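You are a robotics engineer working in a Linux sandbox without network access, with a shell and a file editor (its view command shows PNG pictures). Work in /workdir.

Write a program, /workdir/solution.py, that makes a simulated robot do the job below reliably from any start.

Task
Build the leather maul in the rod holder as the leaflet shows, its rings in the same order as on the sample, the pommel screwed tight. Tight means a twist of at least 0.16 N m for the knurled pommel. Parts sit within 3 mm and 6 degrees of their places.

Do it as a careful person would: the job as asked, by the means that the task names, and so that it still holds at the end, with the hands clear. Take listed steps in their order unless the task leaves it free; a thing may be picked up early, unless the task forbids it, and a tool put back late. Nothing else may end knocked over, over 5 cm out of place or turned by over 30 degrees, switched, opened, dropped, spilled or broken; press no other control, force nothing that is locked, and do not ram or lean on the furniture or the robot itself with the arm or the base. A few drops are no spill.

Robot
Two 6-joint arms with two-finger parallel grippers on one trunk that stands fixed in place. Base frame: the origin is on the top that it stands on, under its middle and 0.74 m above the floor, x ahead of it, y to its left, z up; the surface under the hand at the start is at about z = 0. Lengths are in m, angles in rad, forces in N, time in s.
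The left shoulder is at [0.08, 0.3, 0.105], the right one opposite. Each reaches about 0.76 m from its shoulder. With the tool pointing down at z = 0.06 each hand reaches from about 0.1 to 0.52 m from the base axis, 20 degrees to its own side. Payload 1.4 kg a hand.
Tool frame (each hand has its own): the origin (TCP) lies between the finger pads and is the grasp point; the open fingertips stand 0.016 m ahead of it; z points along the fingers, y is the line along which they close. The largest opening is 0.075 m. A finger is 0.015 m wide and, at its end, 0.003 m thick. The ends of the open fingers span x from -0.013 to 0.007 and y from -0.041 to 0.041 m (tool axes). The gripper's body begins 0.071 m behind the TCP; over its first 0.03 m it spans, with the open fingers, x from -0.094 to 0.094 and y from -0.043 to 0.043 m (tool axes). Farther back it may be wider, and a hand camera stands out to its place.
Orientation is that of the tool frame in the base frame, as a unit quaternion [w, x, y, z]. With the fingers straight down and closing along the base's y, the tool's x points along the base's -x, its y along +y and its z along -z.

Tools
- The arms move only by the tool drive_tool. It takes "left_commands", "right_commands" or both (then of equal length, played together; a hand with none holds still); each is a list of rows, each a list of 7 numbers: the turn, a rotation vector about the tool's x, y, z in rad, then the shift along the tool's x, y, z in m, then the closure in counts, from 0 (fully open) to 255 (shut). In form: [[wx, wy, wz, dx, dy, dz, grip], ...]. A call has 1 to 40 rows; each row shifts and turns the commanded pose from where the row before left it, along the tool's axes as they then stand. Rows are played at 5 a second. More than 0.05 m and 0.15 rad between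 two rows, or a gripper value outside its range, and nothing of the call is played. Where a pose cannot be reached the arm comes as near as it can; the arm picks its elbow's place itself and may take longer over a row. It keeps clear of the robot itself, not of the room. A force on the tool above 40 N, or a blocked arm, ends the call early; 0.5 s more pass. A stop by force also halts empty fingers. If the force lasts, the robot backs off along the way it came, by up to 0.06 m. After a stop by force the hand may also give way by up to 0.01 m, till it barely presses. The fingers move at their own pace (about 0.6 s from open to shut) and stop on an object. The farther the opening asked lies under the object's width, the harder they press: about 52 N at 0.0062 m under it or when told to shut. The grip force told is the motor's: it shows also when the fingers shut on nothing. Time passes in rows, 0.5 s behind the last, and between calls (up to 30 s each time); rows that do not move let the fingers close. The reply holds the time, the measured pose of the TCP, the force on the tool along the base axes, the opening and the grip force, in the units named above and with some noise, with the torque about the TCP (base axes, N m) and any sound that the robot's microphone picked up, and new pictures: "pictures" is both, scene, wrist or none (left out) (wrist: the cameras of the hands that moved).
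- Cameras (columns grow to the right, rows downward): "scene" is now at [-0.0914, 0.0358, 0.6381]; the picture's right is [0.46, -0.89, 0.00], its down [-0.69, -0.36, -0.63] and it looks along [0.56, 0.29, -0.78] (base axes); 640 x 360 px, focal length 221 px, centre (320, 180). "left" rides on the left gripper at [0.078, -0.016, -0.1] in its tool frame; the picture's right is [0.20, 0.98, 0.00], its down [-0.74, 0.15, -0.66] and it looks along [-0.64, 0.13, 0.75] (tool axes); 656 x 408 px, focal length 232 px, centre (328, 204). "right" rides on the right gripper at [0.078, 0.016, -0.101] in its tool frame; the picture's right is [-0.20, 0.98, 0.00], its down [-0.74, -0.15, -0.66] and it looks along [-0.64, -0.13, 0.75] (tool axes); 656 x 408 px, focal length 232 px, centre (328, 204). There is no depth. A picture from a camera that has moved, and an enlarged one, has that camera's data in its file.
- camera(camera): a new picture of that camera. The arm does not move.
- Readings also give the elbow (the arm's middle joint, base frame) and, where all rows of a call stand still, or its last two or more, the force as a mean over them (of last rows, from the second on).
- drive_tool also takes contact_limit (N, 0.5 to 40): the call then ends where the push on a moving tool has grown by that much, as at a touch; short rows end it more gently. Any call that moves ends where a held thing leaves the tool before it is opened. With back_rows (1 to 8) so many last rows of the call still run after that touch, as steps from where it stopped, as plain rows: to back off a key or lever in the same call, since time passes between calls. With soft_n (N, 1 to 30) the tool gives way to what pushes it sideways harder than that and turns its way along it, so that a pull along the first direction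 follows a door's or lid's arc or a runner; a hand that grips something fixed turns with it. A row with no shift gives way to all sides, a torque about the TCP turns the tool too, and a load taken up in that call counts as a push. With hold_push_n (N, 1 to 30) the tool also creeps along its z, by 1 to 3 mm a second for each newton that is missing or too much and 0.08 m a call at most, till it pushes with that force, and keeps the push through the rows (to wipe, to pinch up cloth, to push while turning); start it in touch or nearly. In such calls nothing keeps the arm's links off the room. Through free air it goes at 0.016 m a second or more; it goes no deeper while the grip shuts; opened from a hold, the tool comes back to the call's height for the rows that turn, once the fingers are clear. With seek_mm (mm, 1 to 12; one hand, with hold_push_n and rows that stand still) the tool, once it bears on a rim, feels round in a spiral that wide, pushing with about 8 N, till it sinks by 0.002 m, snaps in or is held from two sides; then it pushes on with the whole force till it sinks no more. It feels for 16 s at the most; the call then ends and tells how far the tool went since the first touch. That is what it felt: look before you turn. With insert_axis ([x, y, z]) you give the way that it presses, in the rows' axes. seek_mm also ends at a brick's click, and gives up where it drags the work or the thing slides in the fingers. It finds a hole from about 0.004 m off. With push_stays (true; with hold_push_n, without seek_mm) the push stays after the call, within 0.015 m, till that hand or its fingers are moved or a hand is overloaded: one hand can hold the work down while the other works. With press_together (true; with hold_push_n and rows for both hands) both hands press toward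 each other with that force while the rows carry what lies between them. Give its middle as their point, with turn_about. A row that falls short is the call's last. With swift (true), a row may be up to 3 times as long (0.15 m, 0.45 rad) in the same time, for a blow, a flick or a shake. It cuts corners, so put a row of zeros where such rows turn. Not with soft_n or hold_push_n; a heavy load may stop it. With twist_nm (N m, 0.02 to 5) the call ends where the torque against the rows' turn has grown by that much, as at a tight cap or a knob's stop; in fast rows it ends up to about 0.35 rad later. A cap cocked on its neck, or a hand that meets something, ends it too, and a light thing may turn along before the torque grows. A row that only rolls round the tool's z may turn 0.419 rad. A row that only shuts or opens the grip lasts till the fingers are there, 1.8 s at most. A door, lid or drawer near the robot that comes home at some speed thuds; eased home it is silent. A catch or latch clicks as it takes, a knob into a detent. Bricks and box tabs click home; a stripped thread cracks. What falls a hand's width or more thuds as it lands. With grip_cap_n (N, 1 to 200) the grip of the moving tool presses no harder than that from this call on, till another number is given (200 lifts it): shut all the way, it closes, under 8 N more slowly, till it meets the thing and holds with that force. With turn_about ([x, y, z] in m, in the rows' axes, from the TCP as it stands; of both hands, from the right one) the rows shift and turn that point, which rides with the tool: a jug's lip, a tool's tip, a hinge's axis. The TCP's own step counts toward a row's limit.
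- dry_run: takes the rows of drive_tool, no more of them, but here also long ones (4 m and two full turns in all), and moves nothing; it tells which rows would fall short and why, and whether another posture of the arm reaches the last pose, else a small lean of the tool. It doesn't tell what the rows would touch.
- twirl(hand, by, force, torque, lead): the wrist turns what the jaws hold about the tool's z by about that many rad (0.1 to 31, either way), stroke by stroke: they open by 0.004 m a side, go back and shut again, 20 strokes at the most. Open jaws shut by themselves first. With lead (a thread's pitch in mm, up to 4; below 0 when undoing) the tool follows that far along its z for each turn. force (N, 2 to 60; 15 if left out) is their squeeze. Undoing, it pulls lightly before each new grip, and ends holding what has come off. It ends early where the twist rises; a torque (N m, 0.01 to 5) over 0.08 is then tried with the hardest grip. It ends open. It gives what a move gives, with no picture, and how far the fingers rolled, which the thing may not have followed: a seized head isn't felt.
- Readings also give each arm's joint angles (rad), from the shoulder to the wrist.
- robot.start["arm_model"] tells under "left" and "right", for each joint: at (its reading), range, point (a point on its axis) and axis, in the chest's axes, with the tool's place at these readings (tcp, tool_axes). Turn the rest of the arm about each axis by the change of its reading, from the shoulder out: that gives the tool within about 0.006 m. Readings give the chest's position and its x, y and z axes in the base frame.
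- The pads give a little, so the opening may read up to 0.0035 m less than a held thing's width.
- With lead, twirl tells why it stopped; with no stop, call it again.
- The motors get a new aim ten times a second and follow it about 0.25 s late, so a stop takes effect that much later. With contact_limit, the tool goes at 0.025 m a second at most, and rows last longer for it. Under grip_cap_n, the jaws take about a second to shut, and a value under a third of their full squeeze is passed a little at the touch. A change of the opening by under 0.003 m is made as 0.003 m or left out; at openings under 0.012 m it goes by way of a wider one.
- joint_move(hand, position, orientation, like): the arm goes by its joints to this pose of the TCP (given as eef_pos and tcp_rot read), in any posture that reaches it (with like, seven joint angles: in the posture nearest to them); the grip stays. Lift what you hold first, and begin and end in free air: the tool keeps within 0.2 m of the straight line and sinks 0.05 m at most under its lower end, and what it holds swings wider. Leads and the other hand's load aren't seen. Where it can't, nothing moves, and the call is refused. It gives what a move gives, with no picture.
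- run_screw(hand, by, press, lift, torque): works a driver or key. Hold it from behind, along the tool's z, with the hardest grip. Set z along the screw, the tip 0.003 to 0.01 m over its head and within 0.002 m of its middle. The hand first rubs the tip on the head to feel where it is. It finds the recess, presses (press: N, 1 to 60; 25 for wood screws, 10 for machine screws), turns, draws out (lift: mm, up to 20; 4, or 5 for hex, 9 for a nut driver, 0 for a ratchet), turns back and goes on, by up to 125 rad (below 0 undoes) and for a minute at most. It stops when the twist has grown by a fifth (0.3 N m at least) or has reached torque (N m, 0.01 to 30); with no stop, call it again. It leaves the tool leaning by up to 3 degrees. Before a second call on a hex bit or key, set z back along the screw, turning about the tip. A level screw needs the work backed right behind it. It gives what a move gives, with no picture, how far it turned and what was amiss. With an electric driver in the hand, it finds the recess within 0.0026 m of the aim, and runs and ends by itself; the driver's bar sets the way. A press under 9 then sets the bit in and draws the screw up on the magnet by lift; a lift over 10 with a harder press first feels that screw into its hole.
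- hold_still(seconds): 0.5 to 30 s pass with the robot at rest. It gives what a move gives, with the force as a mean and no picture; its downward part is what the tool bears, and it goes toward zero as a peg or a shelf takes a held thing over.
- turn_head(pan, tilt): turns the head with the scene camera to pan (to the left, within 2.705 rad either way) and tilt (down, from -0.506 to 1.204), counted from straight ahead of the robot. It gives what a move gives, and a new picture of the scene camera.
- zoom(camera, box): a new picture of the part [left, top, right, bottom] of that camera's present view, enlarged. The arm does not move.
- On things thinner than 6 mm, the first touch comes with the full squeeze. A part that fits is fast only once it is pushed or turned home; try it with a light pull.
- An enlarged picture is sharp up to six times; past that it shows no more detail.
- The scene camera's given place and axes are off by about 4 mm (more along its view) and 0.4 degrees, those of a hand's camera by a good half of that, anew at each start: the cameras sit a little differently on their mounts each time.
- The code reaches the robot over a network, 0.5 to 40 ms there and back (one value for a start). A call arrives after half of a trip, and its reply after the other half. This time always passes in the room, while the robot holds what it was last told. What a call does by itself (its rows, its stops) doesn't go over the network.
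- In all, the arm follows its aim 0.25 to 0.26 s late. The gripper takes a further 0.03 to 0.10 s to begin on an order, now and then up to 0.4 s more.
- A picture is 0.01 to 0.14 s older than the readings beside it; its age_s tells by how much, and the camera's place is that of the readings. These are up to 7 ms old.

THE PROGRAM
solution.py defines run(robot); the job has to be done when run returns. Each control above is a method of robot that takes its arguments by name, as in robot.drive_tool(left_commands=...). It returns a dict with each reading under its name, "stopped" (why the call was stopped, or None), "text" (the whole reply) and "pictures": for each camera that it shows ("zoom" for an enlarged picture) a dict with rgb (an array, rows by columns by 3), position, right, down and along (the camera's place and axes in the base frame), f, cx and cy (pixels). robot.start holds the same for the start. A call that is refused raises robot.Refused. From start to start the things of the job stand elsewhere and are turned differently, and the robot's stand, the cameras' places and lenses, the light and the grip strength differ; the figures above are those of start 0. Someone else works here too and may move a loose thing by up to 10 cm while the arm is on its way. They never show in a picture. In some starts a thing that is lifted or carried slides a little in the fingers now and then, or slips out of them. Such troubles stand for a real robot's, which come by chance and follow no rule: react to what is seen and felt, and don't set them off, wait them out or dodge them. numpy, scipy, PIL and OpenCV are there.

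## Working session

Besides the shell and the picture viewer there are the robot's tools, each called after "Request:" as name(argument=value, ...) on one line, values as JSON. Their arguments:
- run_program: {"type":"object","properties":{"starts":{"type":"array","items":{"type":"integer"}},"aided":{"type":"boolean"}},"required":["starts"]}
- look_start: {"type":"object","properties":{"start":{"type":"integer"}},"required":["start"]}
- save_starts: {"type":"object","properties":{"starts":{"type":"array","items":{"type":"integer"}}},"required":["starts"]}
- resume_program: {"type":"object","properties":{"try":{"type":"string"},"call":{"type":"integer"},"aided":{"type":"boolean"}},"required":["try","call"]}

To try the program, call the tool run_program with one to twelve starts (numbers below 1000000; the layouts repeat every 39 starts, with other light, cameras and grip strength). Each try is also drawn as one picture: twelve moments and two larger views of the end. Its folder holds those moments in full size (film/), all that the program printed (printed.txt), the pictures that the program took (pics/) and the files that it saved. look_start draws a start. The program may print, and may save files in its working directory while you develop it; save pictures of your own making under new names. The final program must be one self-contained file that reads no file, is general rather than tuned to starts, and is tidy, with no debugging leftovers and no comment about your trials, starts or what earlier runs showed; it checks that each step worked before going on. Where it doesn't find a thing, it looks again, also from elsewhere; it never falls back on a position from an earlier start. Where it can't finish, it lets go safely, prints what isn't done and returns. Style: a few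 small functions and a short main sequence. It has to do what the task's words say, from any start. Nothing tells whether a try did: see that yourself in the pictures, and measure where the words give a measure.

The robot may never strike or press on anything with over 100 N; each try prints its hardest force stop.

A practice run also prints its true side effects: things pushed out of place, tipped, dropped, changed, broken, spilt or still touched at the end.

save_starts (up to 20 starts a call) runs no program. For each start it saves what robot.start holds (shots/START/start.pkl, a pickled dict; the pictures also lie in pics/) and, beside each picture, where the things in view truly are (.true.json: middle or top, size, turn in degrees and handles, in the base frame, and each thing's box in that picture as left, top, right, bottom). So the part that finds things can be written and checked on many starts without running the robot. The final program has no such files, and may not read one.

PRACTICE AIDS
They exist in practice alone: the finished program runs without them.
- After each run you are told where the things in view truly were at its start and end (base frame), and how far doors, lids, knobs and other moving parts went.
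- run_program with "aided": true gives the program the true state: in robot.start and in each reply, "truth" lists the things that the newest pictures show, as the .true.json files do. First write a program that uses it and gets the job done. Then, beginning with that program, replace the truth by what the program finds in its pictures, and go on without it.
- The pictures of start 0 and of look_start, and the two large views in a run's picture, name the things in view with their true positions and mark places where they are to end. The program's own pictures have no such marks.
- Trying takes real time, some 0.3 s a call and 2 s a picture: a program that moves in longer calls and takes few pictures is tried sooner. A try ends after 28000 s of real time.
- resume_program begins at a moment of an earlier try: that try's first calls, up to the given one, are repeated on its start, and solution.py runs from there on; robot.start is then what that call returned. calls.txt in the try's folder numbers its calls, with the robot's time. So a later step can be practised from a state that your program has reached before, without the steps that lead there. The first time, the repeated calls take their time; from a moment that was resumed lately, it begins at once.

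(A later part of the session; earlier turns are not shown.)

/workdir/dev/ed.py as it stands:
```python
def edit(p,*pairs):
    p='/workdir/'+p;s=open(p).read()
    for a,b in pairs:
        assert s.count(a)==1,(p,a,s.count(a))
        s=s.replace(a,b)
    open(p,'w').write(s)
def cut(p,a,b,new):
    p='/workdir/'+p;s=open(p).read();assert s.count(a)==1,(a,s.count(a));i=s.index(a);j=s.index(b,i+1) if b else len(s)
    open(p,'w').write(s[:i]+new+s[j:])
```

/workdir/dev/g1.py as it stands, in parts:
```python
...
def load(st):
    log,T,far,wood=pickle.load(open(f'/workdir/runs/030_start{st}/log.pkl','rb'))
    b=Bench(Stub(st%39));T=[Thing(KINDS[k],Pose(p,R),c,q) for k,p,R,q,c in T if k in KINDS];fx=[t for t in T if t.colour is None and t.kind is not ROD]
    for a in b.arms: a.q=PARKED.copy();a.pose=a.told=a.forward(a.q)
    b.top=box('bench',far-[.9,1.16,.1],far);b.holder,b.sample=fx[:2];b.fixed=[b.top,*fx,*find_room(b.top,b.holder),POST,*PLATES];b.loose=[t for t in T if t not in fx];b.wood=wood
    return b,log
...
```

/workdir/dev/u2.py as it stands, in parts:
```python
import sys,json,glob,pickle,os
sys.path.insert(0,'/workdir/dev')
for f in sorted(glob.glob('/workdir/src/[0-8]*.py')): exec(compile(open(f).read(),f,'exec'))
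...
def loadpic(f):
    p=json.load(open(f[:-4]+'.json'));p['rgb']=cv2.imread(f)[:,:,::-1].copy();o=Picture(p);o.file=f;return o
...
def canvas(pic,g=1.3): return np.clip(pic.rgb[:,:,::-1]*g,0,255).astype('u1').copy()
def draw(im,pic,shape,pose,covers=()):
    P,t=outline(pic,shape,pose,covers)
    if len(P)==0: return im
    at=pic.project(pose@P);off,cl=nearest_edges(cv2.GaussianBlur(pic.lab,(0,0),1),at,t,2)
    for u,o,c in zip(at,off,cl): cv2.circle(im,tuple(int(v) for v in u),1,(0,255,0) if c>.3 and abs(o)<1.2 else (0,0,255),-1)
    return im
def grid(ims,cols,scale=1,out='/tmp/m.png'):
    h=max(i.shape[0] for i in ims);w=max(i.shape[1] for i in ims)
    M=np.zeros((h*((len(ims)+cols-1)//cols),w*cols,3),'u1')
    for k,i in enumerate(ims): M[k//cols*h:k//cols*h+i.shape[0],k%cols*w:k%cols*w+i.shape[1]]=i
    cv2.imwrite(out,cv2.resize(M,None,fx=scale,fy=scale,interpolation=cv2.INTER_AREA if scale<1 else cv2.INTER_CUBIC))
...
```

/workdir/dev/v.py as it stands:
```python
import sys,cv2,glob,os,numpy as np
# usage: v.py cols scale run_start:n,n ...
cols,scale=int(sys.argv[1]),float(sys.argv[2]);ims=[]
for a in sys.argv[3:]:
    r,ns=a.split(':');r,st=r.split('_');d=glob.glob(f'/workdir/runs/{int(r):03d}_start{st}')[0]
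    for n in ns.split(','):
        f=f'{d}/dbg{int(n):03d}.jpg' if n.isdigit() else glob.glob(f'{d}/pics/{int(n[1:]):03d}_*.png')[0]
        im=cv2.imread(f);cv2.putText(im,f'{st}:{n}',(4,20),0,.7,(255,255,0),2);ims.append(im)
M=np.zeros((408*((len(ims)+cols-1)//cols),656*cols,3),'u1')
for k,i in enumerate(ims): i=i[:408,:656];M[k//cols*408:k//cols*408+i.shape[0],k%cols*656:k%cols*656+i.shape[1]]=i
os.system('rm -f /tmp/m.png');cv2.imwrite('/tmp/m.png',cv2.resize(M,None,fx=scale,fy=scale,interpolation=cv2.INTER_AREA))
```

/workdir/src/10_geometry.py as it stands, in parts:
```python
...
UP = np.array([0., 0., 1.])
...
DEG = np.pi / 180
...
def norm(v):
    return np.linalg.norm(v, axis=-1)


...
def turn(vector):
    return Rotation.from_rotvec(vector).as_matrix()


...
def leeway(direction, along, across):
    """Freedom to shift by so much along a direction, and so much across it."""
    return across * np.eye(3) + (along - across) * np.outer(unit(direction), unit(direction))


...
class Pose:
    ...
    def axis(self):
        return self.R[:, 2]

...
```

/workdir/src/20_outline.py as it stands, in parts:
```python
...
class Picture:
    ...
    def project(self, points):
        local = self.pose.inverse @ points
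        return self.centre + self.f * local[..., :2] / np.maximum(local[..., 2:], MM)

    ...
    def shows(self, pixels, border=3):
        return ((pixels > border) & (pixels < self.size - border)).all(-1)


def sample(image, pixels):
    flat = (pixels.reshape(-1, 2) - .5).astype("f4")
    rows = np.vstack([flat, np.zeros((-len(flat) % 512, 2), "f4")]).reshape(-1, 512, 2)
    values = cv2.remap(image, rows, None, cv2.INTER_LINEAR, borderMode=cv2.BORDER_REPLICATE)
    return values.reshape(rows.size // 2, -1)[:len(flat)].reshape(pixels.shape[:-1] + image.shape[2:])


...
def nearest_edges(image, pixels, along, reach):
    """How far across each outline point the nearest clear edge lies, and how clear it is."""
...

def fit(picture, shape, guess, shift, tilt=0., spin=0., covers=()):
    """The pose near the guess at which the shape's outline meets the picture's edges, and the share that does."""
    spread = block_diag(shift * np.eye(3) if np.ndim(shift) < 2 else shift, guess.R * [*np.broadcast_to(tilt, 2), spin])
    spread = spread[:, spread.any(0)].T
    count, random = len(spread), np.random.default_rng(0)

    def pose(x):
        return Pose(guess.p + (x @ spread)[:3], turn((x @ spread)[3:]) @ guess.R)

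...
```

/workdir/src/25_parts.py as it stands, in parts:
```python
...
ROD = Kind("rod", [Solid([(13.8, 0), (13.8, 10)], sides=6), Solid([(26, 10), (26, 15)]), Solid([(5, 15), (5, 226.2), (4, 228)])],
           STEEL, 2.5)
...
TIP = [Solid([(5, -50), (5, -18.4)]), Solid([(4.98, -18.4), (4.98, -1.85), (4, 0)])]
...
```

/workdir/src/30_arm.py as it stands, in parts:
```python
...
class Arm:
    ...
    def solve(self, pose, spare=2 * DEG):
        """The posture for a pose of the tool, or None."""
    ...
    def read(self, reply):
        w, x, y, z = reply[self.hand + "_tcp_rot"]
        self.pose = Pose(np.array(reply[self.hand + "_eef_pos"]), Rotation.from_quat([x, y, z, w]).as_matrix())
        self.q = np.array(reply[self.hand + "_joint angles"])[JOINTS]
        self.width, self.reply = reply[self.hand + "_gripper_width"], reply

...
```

```bash
cd /workdir; ls runs/032_start15[78] runs/032_start164 | head -60; python dev/v.py 3 0.75 32_165:2,3,5,8,9,10,11,12 32_158:2 
```

```text
runs/032_start157:
calls.txt
dbg001.jpg
dbg002.jpg
dbg003.jpg
dbg004.jpg
dbg005.jpg
film
film.png
pics
printed.txt
solution.py
state00.pkl

runs/032_start158:
calls.txt
dbg001.jpg
dbg002.jpg
dbg003.jpg
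dbg004.jpg
film
film.png
pics
printed.txt
solution.py
state00.pkl

runs/032_start164:
calls.txt
dbg001.jpg
dbg002.jpg
dbg003.jpg
dbg004.jpg
dbg005.jpg
film
film.png
pics
printed.txt
solution.py
state00.pkl
```

View /tmp/m.png

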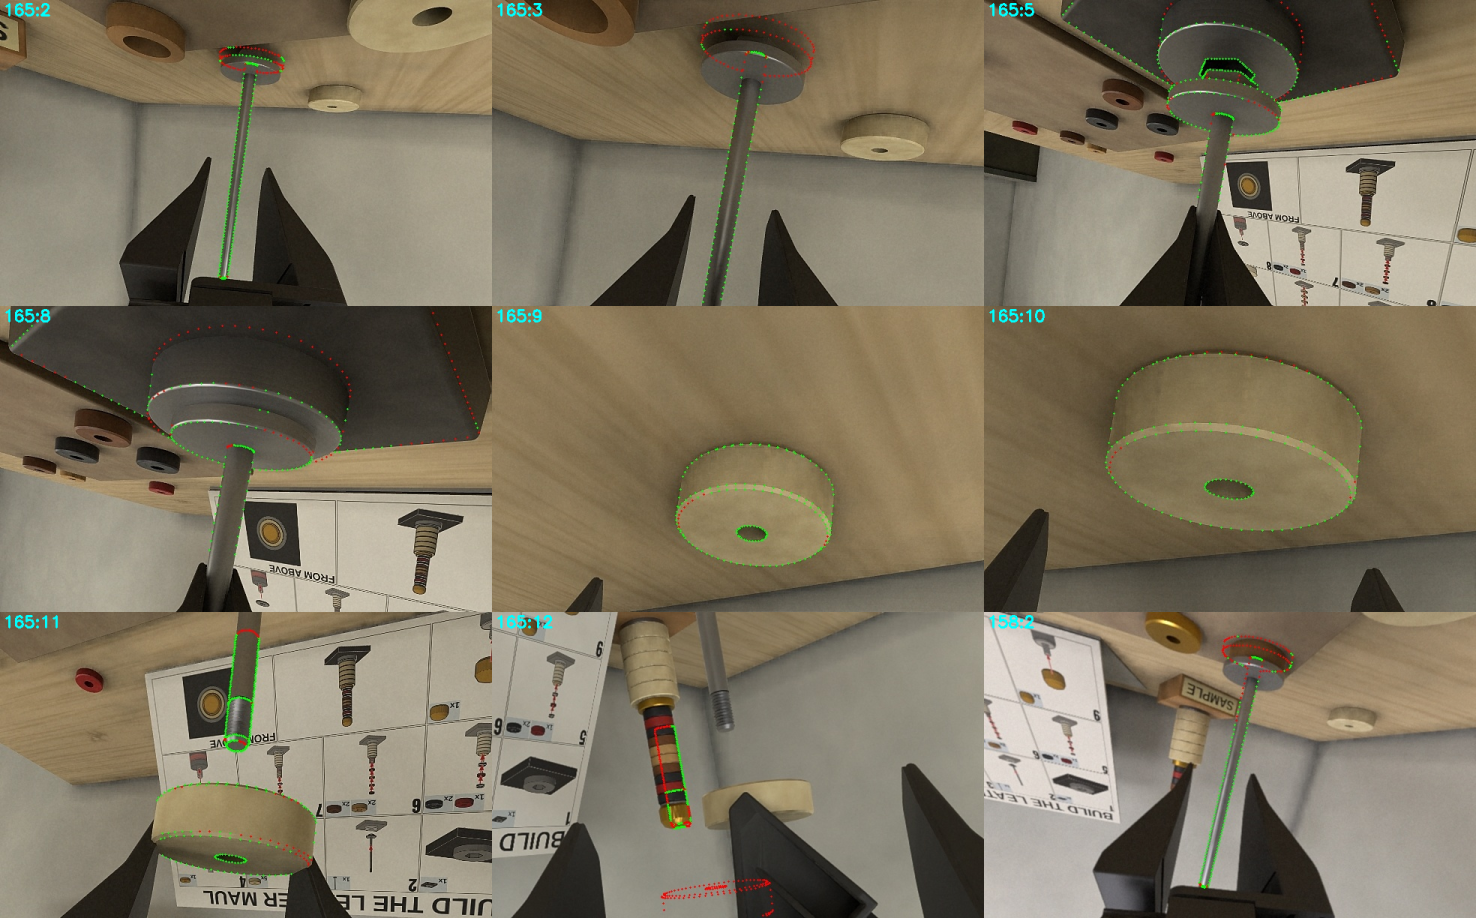

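```bash
cd /workdir
for s in 165 158 164 157; do echo == $s; grep -E "fit|STEP" runs/032_start$s/printed.txt | cut -c1-110; ls runs/032_start$s/pics | grep png | tr '\n' ' '; done; python - <<'E'
import pickle
s=pickle.load(open('/workdir/runs/032_start165/state00.pkl','rb'));print([(t[0],t[1].round(3)) for t in s['loose'] if t[0]=='rod'])
E
```

```text
== 165
   fit 1 sample q0.62 d [ 0.01 -0.15  0.  ] tilt 0.0 abs [0. 0.]
STEP 0 rod None call 14 t 84
   fit 2 rod q0.66 d [ 2.47  1.93 11.07] tilt 6.9 abs [0.04 6.54]
   fit 3 rod q0.45 d [-0.49  2.02 -5.02] tilt 1.3 abs [1.05 7.36]
   fit 4 rod q0.60 d [ 6.1  11.26 10.66] tilt 5.4 abs [-0.96  3.05]
   fit 4 rod q0.58 d [ 6.18 11.54 10.62] tilt 5.6 abs [-0.95  2.87]
   fit 4 rod q0.60 d [ 6.15 11.27 10.65] tilt 5.4 abs [-1.01  3.06]
   fit 4 rod q0.60 d [ 6.11 11.25 10.66] tilt 5.4 abs [-0.98  3.05]
   fit 5 rod q0.68 d [-0.64 -0.73  0.23] tilt 0.3 abs [ 0.73 -0.22]
   fit 5 holder q0.67 d [  4.14 -10.45  12.76] tilt 3.7 abs [-1.86  3.15]
   fit 6 rod q0.67 d [ 0.38 -0.35  0.44] tilt 0.1 abs [-1.66  2.57]
   fit 6 holder q0.58 d [-0.9   0.06  0.93] tilt 0.2 abs [-1.85  3.37]
   fit 7 rod q0.69 d [-0.05  0.08 -0.52] tilt 0.1 abs [-1.09  2.58]
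   fit 7 holder q0.55 d [ 0.24  0.17 -0.27] tilt 0.1 abs [-1.86  3.42]
   fit 8 rod q0.66 d [-1.09  1.65 -0.88] tilt 3.3 abs [-0.47  1.47]
   fit 8 holder q0.39 d [-1.29 -0.19 -0.25] tilt 0.2 abs [-1.97  3.62]
STEP 1 rawhide disc None call 41 t 123
   fit 9 e disc q0.78 d [ 2.19 17.5  11.32] tilt 2.7 abs [-1.55 -2.18]
   fit 10 e disc q0.74 d [-1.67  0.03  0.54] tilt 0.0 abs [-1.57 -2.2 ]
   fit 11 e disc q0.74 d [-1.19 -0.31  0.78] tilt 0.6 abs [0.34 0.42]
   fit 11 tip q0.78 d [ 8.47 -8.7   8.27] tilt 2.7 abs [-0.75  2.61]
   fit 12 tip q0.52 d [ 30.66 -14.3   24.93] tilt 7.1 abs [4.63 5.31]
   fit 12 e disc q0.01 d [ 0.27  0.28 -0.13] tilt 0.1 abs [5.8  3.08]
000_left.png 000_right.png 000_scene.png 007_scene.png 008_zoom.png 009_zoom.png 010_zoom.png 011_zoom.png 012_zoom.png 013_zoom.png 014_zoom.png 015_zoom.png 016_zoom.png 020_zoom.png 022_zoom.png 031_zoom.png 035_zoom.png 039_zoom.png 043_zoom.png 047_zoom.png 050_zoom.png 053_zoom.png 055_zoom.png 068_zoom.png 069_zoom.png == 158
   fit 1 sample q0.47 d [-2.88 -1.54  0.  ] tilt 0.0 abs [0. 0.]
STEP 0 rod None call 14 t 82
   fit 2 rod q0.55 d [-14.68  11.18   0.37] tilt 7.9 abs [ 7.39 -0.89]
   fit 3 rod q0.42 d [5.2  1.78 0.82] tilt 0.7 abs [ 8.05 -0.93]
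   fit 4 rod q0.24 d [ 2.42 -3.65 -7.66] tilt 1.4 abs [ 9.54 -0.81]
   fit 4 rod q0.23 d [ 1.31 -3.61 -6.99] tilt 0.8 abs [ 9.03 -0.94]
   fit 4 rod q0.25 d [ 2.68 -3.83 -8.09] tilt 2.7 abs [10.84 -0.41]
   fit 4 rod q0.26 d [ 4.79 -3.58 -8.89] tilt 0.5 abs [ 8.58 -0.71]
000_left.png 000_right.png 000_scene.png 007_scene.png 008_zoom.png 009_zoom.png 010_zoom.png 011_zoom.png 012_zoom.png 013_zoom.png 014_zoom.png 015_zoom.png 016_zoom.png 020_zoom.png 022_zoom.png 030_zoom.png == 164
   fit 1 sample q0.66 d [0.14 0.7  0.  ] tilt 0.0 abs [0. 0.]
STEP 0 rod None call 14 t 80
   fit 2 rod q0.62 d [16.51  6.24  7.29] tilt 3.7 abs [ 2.93 -1.66]
   fit 3 rod q0.47 d [-3.54  0.62 -0.71] tilt 0.1 abs [ 2.86 -1.57]
   fit 4 rod q0.61 d [-7.3  -0.12  1.99] tilt 0.4 abs [ 2.98 -1.08]
   fit 4 rod q0.59 d [-7.2  -0.13  1.96] tilt 0.4 abs [ 2.93 -1.06]
   fit 4 rod q0.57 d [-7.17 -0.13  1.95] tilt 0.4 abs [ 2.92 -1.06]
   fit 4 rod q0.61 d [-7.34 -0.15  2.01] tilt 0.4 abs [ 2.99 -1.05]
   fit 5 rod q0.31 d [-0.06  1.04  0.13] tilt 2.2 abs [-1.2   0.89]
   fit 5 holder q0.23 d [20.28  6.38  4.74] tilt 4.9 abs [ 4.89 -0.43]
000_left.png 000_right.png 000_scene.png 007_scene.png 008_zoom.png 009_zoom.png 010_zoom.png 011_zoom.png 012_zoom.png 013_zoom.png 014_zoom.png 015_zoom.png 016_zoom.png 020_zoom.png 022_zoom.png 030_zoom.png 034_zoom.png == 157
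   fit 1 sample q0.69 d [-0.39  0.01  0.  ] tilt 0.0 abs [0. 0.]
STEP 0 rod None call 14 t 83
   fit 2 rod q0.74 d [  8.57 -13.64  -3.06] tilt 1.4 abs [-0.61  1.37]
   fit 3 rod q0.80 d [-3.29  3.6  -1.62] tilt 1.0 abs [0.26 1.9 ]
   fit 4 rod q0.58 d [2.93 3.53 2.21] tilt 0.3 abs [0.35 2.64]
   fit 4 rod q0.58 d [2.92 3.53 2.22] tilt 0.3 abs [0.34 2.63]
   fit 4 rod q0.53 d [2.93 3.52 2.2 ] tilt 0.3 abs [0.35 2.67]
   fit 4 rod q0.52 d [2.95 3.57 2.2 ] tilt 0.3 abs [0.33 2.62]
   fit 5 rod q0.22 d [ 0.47 -1.13 -2.95] tilt 1.2 abs [-7.66 -3.87]
   fit 5 holder q0.00 d [0. 0. 0.] tilt 0.0 abs [0. 0.]
000_left.png 000_right.png 000_scene.png 007_scene.png 008_zoom.png 009_zoom.png 010_zoom.png 011_zoom.png 012_zoom.png 013_zoom.png 014_zoom.png 015_zoom.png 016_zoom.png 020_zoom.png 022_zoom.png 032_zoom.png 036_zoom.png [('rod', array([0.36 , 0.554, 0.   ]))]
```

```bash
cd /workdir; cp -r src /tmp/src_old; python - <<'E'
import sys;sys.path.insert(0,'/workdir/dev')
from ed import *
cut('src/20_outline.py','def fit(picture',None,'''def grain(picture, blur):
    """For each pixel, the doubled direction of the edge through it, as a complex number that shrinks for faint edges."""
    image = cv2.GaussianBlur(picture.lab, (0, 0), blur)
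    right, down = (cv2.Sobel(image, -1, k, 1 - k, scale=blur / 8) for k in (1, 0))
    return ((down - 1j * right) ** 2).sum(2) / ((right ** 2 + down ** 2).sum(2) + 1.5)


class Match:
    """A shape's outline in a picture, at poses that are given as steps of a spread from a guess."""

    def __init__(self, picture, shape, guess, spread, covers):
        self.picture, self.shape, self.guess, self.spread, self.covers = picture, shape, guess, spread, covers

    def pose(self, x):
        return Pose(self.guess.p + (x @ self.spread)[:3], turn((x @ self.spread)[3:]) @ self.guess.R)

    def outline(self, x):
        return outline(self.picture, self.shape, self.pose(x), self.covers)

    def pixels(self, points, xs):
        moves = xs @ self.spread
        return self.picture.project(self.guess.p + moves[:, None, :3] + points @ self.guess.R.T @ turn(-moves[:, 3:]))

    def search(self):
        """A few rough matches: many guesses are improved side by side, on an ever sharper picture."""
        random, count = np.random.default_rng(0), len(self.spread)
        xs, best = 1.3 * random.normal(size=(1500, count)), np.zeros(count)
        for share in (1, 1, .7, .5, .35, .25, .15, .1):
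            points, along = self.outline(best)
            if len(points) < 12:
                return []
            sway = np.median(norm(((self.pixels(points, np.eye(count)) - self.pixels(points, best[None] * 0)) * along[:, ::-1] * [1, -1]).sum(2).T))
            edges = grain(self.picture, float(np.clip(share * sway / 8, 1, 4))).view("f4").reshape(*self.picture.size[::-1], 2)
            ways = ((along[:, 0] + 1j * along[:, 1]) ** 2).view(float).reshape(-1, 2)
            at = self.pixels(points, xs)
            scores = ((sample(edges, at) * ways).sum(2) * self.picture.shows(at)).mean(1) - .006 * (xs ** 2).sum(1)
            kept = np.argsort(-scores)[:24] if len(xs) > 1000 else scores.reshape(-1, 24).argmax(0) * 24 + np.arange(24)
            kept = xs[kept[np.argsort(-scores[kept])]]
            pulls = kept[random.integers(12, size=(2, 15, 24))]
            moves = (pulls[0] - pulls[1] + share * .3 * random.normal(size=(15, 24, count))) * random.random((15, 24, 1))
            xs, best = np.vstack([kept, *(kept + moves)]), kept[0]
        at = self.pixels(points, kept)
        return [x for k, x in enumerate(kept) if all(norm(at[k] - other).max() > 6 for other in at[:k])][:3]

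    def refine(self, x):
        """The match that a rough one leads to, and the share of the outline that meets edges there."""
        image, count = cv2.GaussianBlur(self.picture.lab, (0, 0), 1), len(x)
        for reach in (6, 4, 3, 2, 2):
            points, along = self.outline(x)
            if len(points) < 12:
                return x, 0.
            at = self.pixels(points, x[None])[0]
            offset, clear = nearest_edges(image, at, along, reach)
            jacobian = ((self.pixels(points, x + np.eye(count) * 1e-3) - at) * along[:, ::-1] * [1, -1]).sum(2) / 1e-3
            step = np.zeros(count)
            for _ in range(6):
                miss = offset - step @ jacobian
                weighted = jacobian * clear / (1 + (3 * miss / reach) ** 2)
                step = np.linalg.solve(weighted @ jacobian.T + np.eye(count), weighted @ offset - x)
            x = x + step
        return x, float((clear / (1 + (miss / 1.2) ** 4)).mean())


def fit(picture, shape, guess, shift, tilt=0., spin=0., covers=()):
    """The pose near the guess at which the shape's outline meets the picture's edges, and the share that does."""
    spread = block_diag(shift * np.eye(3) if np.ndim(shift) < 2 else shift, guess.R * [*np.broadcast_to(tilt, 2), spin])
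    match = Match(picture, shape, guess, spread[:, spread.any(0)].T, covers)
    found = [match.refine(x) for x in match.search()] or [(np.zeros(len(match.spread)), 0.)]
    x, quality = max(found, key=lambda pair: pair[1] - .005 * pair[0] @ pair[0])
    return match.pose(x), quality


''')
E
cat > dev/k1.py <<'E'
from u2 import *
import time
old={};exec(open('/tmp/src_old/10_geometry.py').read()+open('/tmp/src_old/20_outline.py').read(),old)
def L(st,n): return loadpic(f'/workdir/runs/032_start{st}/pics/{n:03d}_zoom.png')
def rod0(st): return [Pose(t[1],t[2]) for t in pickle.load(open(f'/workdir/runs/032_start{st}/state00.pkl','rb'))['loose'] if t[0]=='rod'][0]
def holder(st): t=pickle.load(open(f'/workdir/runs/032_start{st}/state00.pkl','rb'))['fixed'][0];return Pose(t[1],t[2])
cases=[(L(st,n),ROD.shape[1:],rod0(st),leeway(UP,.007,.011),.05) for st in(165,158,164,157) for n in(20,22)]
p=L(165,69);tip=holder(165)+UP*.249
cases.append((p,TIP,Pose(tip.p),leeway(tip.p-p.pose.p,0,.014),.05))
ims=[]
for p,s,g,sh,t in cases:
    t0=time.time();pose,q=fit(p,s,g,sh,t);dt=time.time()-t0
    r=np.random.default_rng(1);o=[]
    for F in(fit,old['fit']):
        ok=0
        for k in range(8):
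            g2=Pose(pose.p+sh@r.normal(size=3),turn(r.normal(size=3)*t*[1,1,0])@pose.R);p2,q2=F(p,s,g2,sh,t)
            ok+=norm(p.project(p2.p)-p.project(pose.p))<4
        o.append(ok)
    print('%.2f'%q,(pose.p-g.p)*1e3,pose.axis[:2]/DEG,'%.2fs'%dt,o)
    ims.append(draw(canvas(p),p,s,pose))
grid(ims,3,.75)
E
cd dev; python k1.py
```

```text
0.63 [2.28 0.9  6.13] [-0.58  5.31] 0.44s [np.int64(3), np.int64(0)]
0.76 [ 6.73 14.64 14.27] [-3.01 -1.1 ] 0.32s [np.int64(8), np.int64(8)]
0.67 [ 6.97 14.74  6.98] [-0.77 -2.34] 0.42s [np.int64(8), np.int64(8)]
0.74 [ 4.67 14.49  7.02] [-0.46 -1.98] 0.36s [np.int64(8), np.int64(8)]
0.71 [9.18 5.71 8.04] [-0.39 -2.26] 0.44s [np.int64(8), np.int64(7)]
0.78 [5.95 6.18 7.94] [-0.92 -1.8 ] 0.33s [np.int64(8), np.int64(8)]
0.77 [ 13.99 -10.    -5.8 ] [0.2  2.01] 0.41s [np.int64(8), np.int64(8)]
0.80 [  5.31 -10.    -4.7 ] [0.27 1.9 ] 0.32s [np.int64(8), np.int64(8)]
0.52 [ 10.97  -9.87 -10.93] [-3.05 -5.44] 0.43s [np.int64(8), np.int64(1)]
```

View /tmp/m.png

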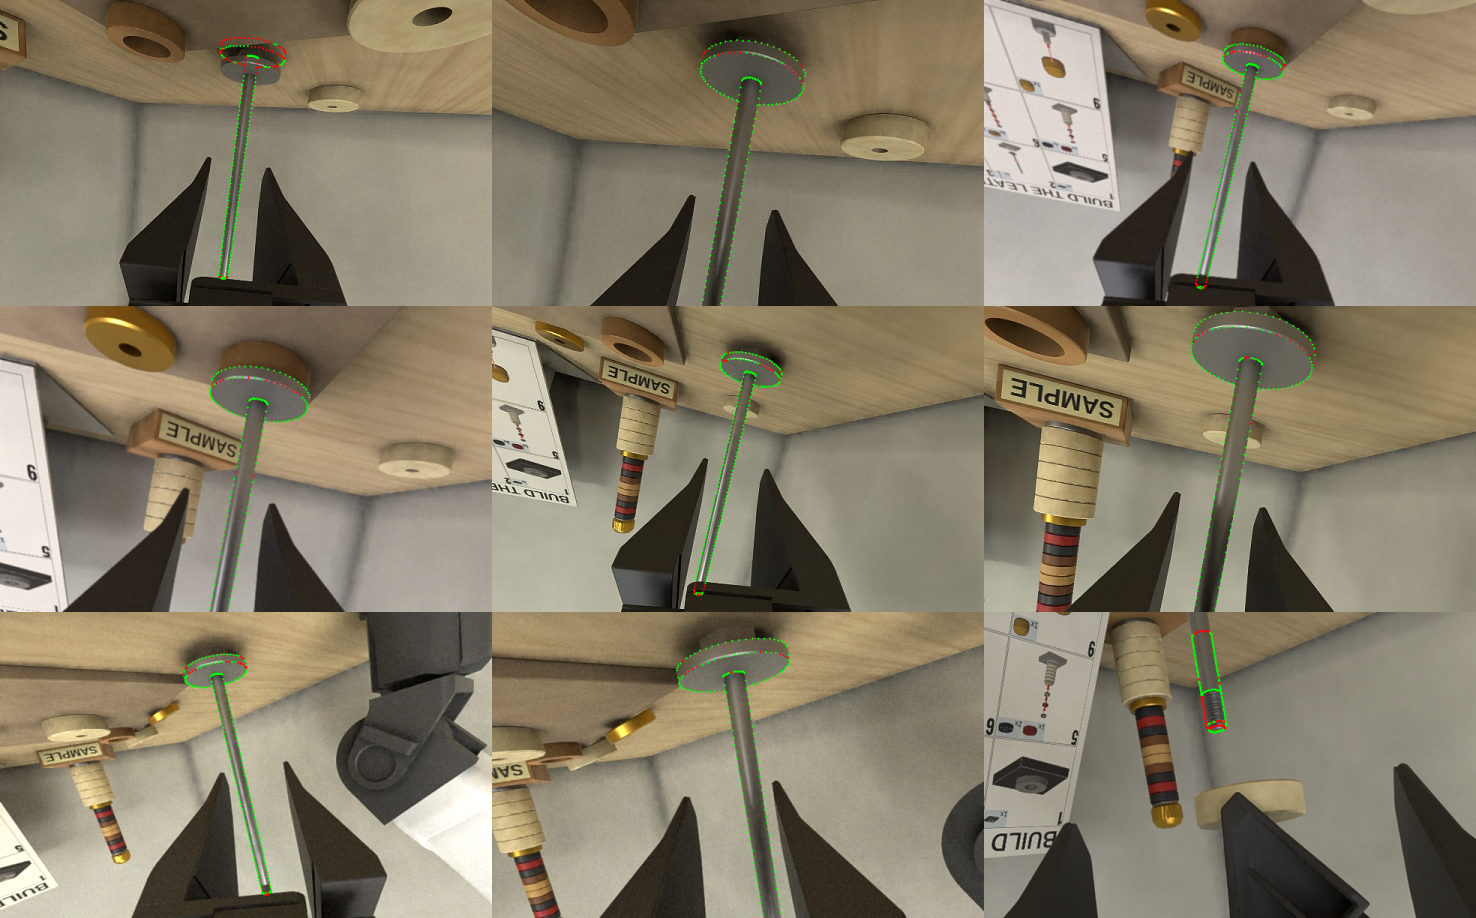

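```bash
cd /workdir; sed -n 1,60p dev/p1.py; grep -E "NOTE" runs/032_start*/printed.txt | cut -c1-330 | head -20
```

```text
def run(robot):
    resumed(robot)
    a=Arm(robot,'left');a.jump(a.pose);a.bear(0);b=Arm(robot,'right')
    tip=Pose(np.array([.31,.157,.249]));S=POMMEL.shape
    h=b.bearing(tip.p);R=pointing(h,50*DEG);b.jump(Pose(np.array([.06,-.3,.32])+.2*circle(h),R));print(b.q/DEG)
    d=Pose(np.array([.136,.109,0.]))
    pic=a.look(d.p,4);d,q=fit(pic,S,d,.005,.04);print(d.p*1e3,d.axis,q)
    R=align(UP,d.axis)@pointing(a.bearing(d.p)+35*DEG,36*DEG)
    g=Pose(d@[0,0,.014]-R@[0,0,.006],R)
    a.nudge(g,np.zeros(3),[.0015,.0015,.001,.03,.03,.05])
    fing=lambda:([Fingers(a.width,held.p[1])],a.pose)
    held=a.pose.inverse@d
    for i in range(3):
        pic=a.look(d@[0,0,.012],3.5);d,q=fit(pic,S,d,.003,.03,covers=[fing()]);show(pic,(S,d,fing()));held=a.pose.inverse@d;print('in hand',held.p*1e3,held.axis,q,a.width)
        if i==0: a.jaws(0,grip_cap_n=200);held.p[1]=0
        if i==1: a.drive([a.told+[0,0,.06]]);d=a.pose@held
    print(a.drive(a.sweep(a.q,a.solve(Pose(np.array([.2,.1,.32]),pointing(a.bearing(d.p)+35*DEG,40*DEG))))),a.width)
    Rp=pointing(a.bearing(tip.p)+30*DEG,36*DEG)
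    def goal(dz,psi=0):
        R=turn(tip.axis*psi)@align(Rp@held.axis,tip.axis)@Rp
        return Pose(tip@[0,0,dz]-R@held.p,R)
    side=None
    def look(s,k=3.5):
        nonlocal tip,held,side
        pic=a.look(a.pose@held.p,k)
        p,q=fit(pic,S,a.pose@held,.002,.03,covers=[fing()]);held=a.pose.inverse@p
        tip,q2=fit(pic,TIP,tip,s,s*8,covers=[(S,p)]);n=show(pic,(S,p,fing()),(TIP,tip,(S,p)))
        f=unit(a.pose.axis*FLAT);B=np.array([f,np.cross(UP,f),UP])
        print(n,'own  fwd,left,up',B@(tip.inverse@p.p)*1e3,'tilt',B@np.cross(tip.axis,p.axis)/DEG,'q %.2f %.2f'%(q,q2),'tip',tip.p*1e3,tip.axis,held.p*1e3)
        pic2=b.look((side or tip).p,6 if side else 4)
        if side is None: side,q2=fit(pic2,TIP,tip,.012,.05)
        M=side@tip.inverse;F=(fing()[0],M@a.pose)
        p2,q=fit(pic2,S,M@p,.003,.04,covers=[F])
        side,q2=fit(pic2,TIP,side,.002,.01,covers=[(S,p2)]);n=show(pic2,(S,p2,F),(TIP,side,(S,p2)))
        d1,d2=tip.inverse@p.p,side.inverse@p2.p
        W=[np.eye(3)-.97*np.outer(v,v) for v in(unit(tip.p-pic.pose.p),unit(side.p-pic2.pose.p))]
        d=np.linalg.solve(W[0]+W[1],W[0]@d1+W[1]@d2)
        print(n,'side fwd,left,up',B@d2*1e3,'tilt',B@np.cross(side.axis,p2.axis)/DEG,'q %.2f %.2f'%(q,q2),'tip',side.p*1e3,side.axis,'both',B@d*1e3)
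        tip=tip+tip.R@(d1-d);side=side+side.R@(d2-d)
        assert a.width>.02
    print(a.drive([goal(.04)]),a.width);look(.006,2.5);a.bear(1.5)
    a.nudge(goal(.012),held.p,[.002,.002,.003,.02,.02,.05]);look(.002)
    for i in range(2):
        a.nudge(goal(.003),held.p,[.0004,.0004,.001,.02,.02,.1]);look(.001)
    t0=tip
    a.nudge(goal(-.004),held.p,[.0004,.0004,.001,.05,.05,.1],1);look(.001);print(notes(a.reply))
    a.drive([a.told+[0,0,-.008]],.004);look(.001);print(notes(a.reply))
    for s in range(6):
        c=a.told@held.p;s0=a.told;z0=(a.pose@held.p)[2];R0=a.pose.R
        r=a.drive([s0.turned(turn(-t0.axis*k*6*DEG),c) for k in range(1,11)])
        T=a.reply['truth'];print(s,'turned',turn_vector(a.pose.R@R0.T)/DEG,a.reply['left_ft_force'],a.reply['left_torque'],thing(T,'maul rod'),thing(T,'pommel'),notes(a.reply),'dz',((a.pose@held.p)[2]-z0)*1e3,'off',(a.pose@held.p-t0.p)*1e3);look(.003)
        z=(t0.inverse@(a.pose@held.p))[2]
        a.jaws(.06);look(.004);print(thing(a.reply['truth'],'pommel'))
        tip=t0
        a.drive([goal(z,-k*6*DEG) for k in range(10,-1,-1)]);a.bear(0)
        a.nudge(goal(z),held.p,[.002,.002,.002,.03,.03,.1]);look(.004)
        a.jaws(0,grip_cap_n=25);a.drive([a.told+[0,0,-.005]])
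runs/032_start165/printed.txt:  NOTE #36 drive_tool ['the left tool went since the first touch: [0.0013, -0.0014, -0.0081]', 'stopped in row 3 (left hand): it sank and bears again, or is held from two sides; the commanded pose is now the measured one']
```

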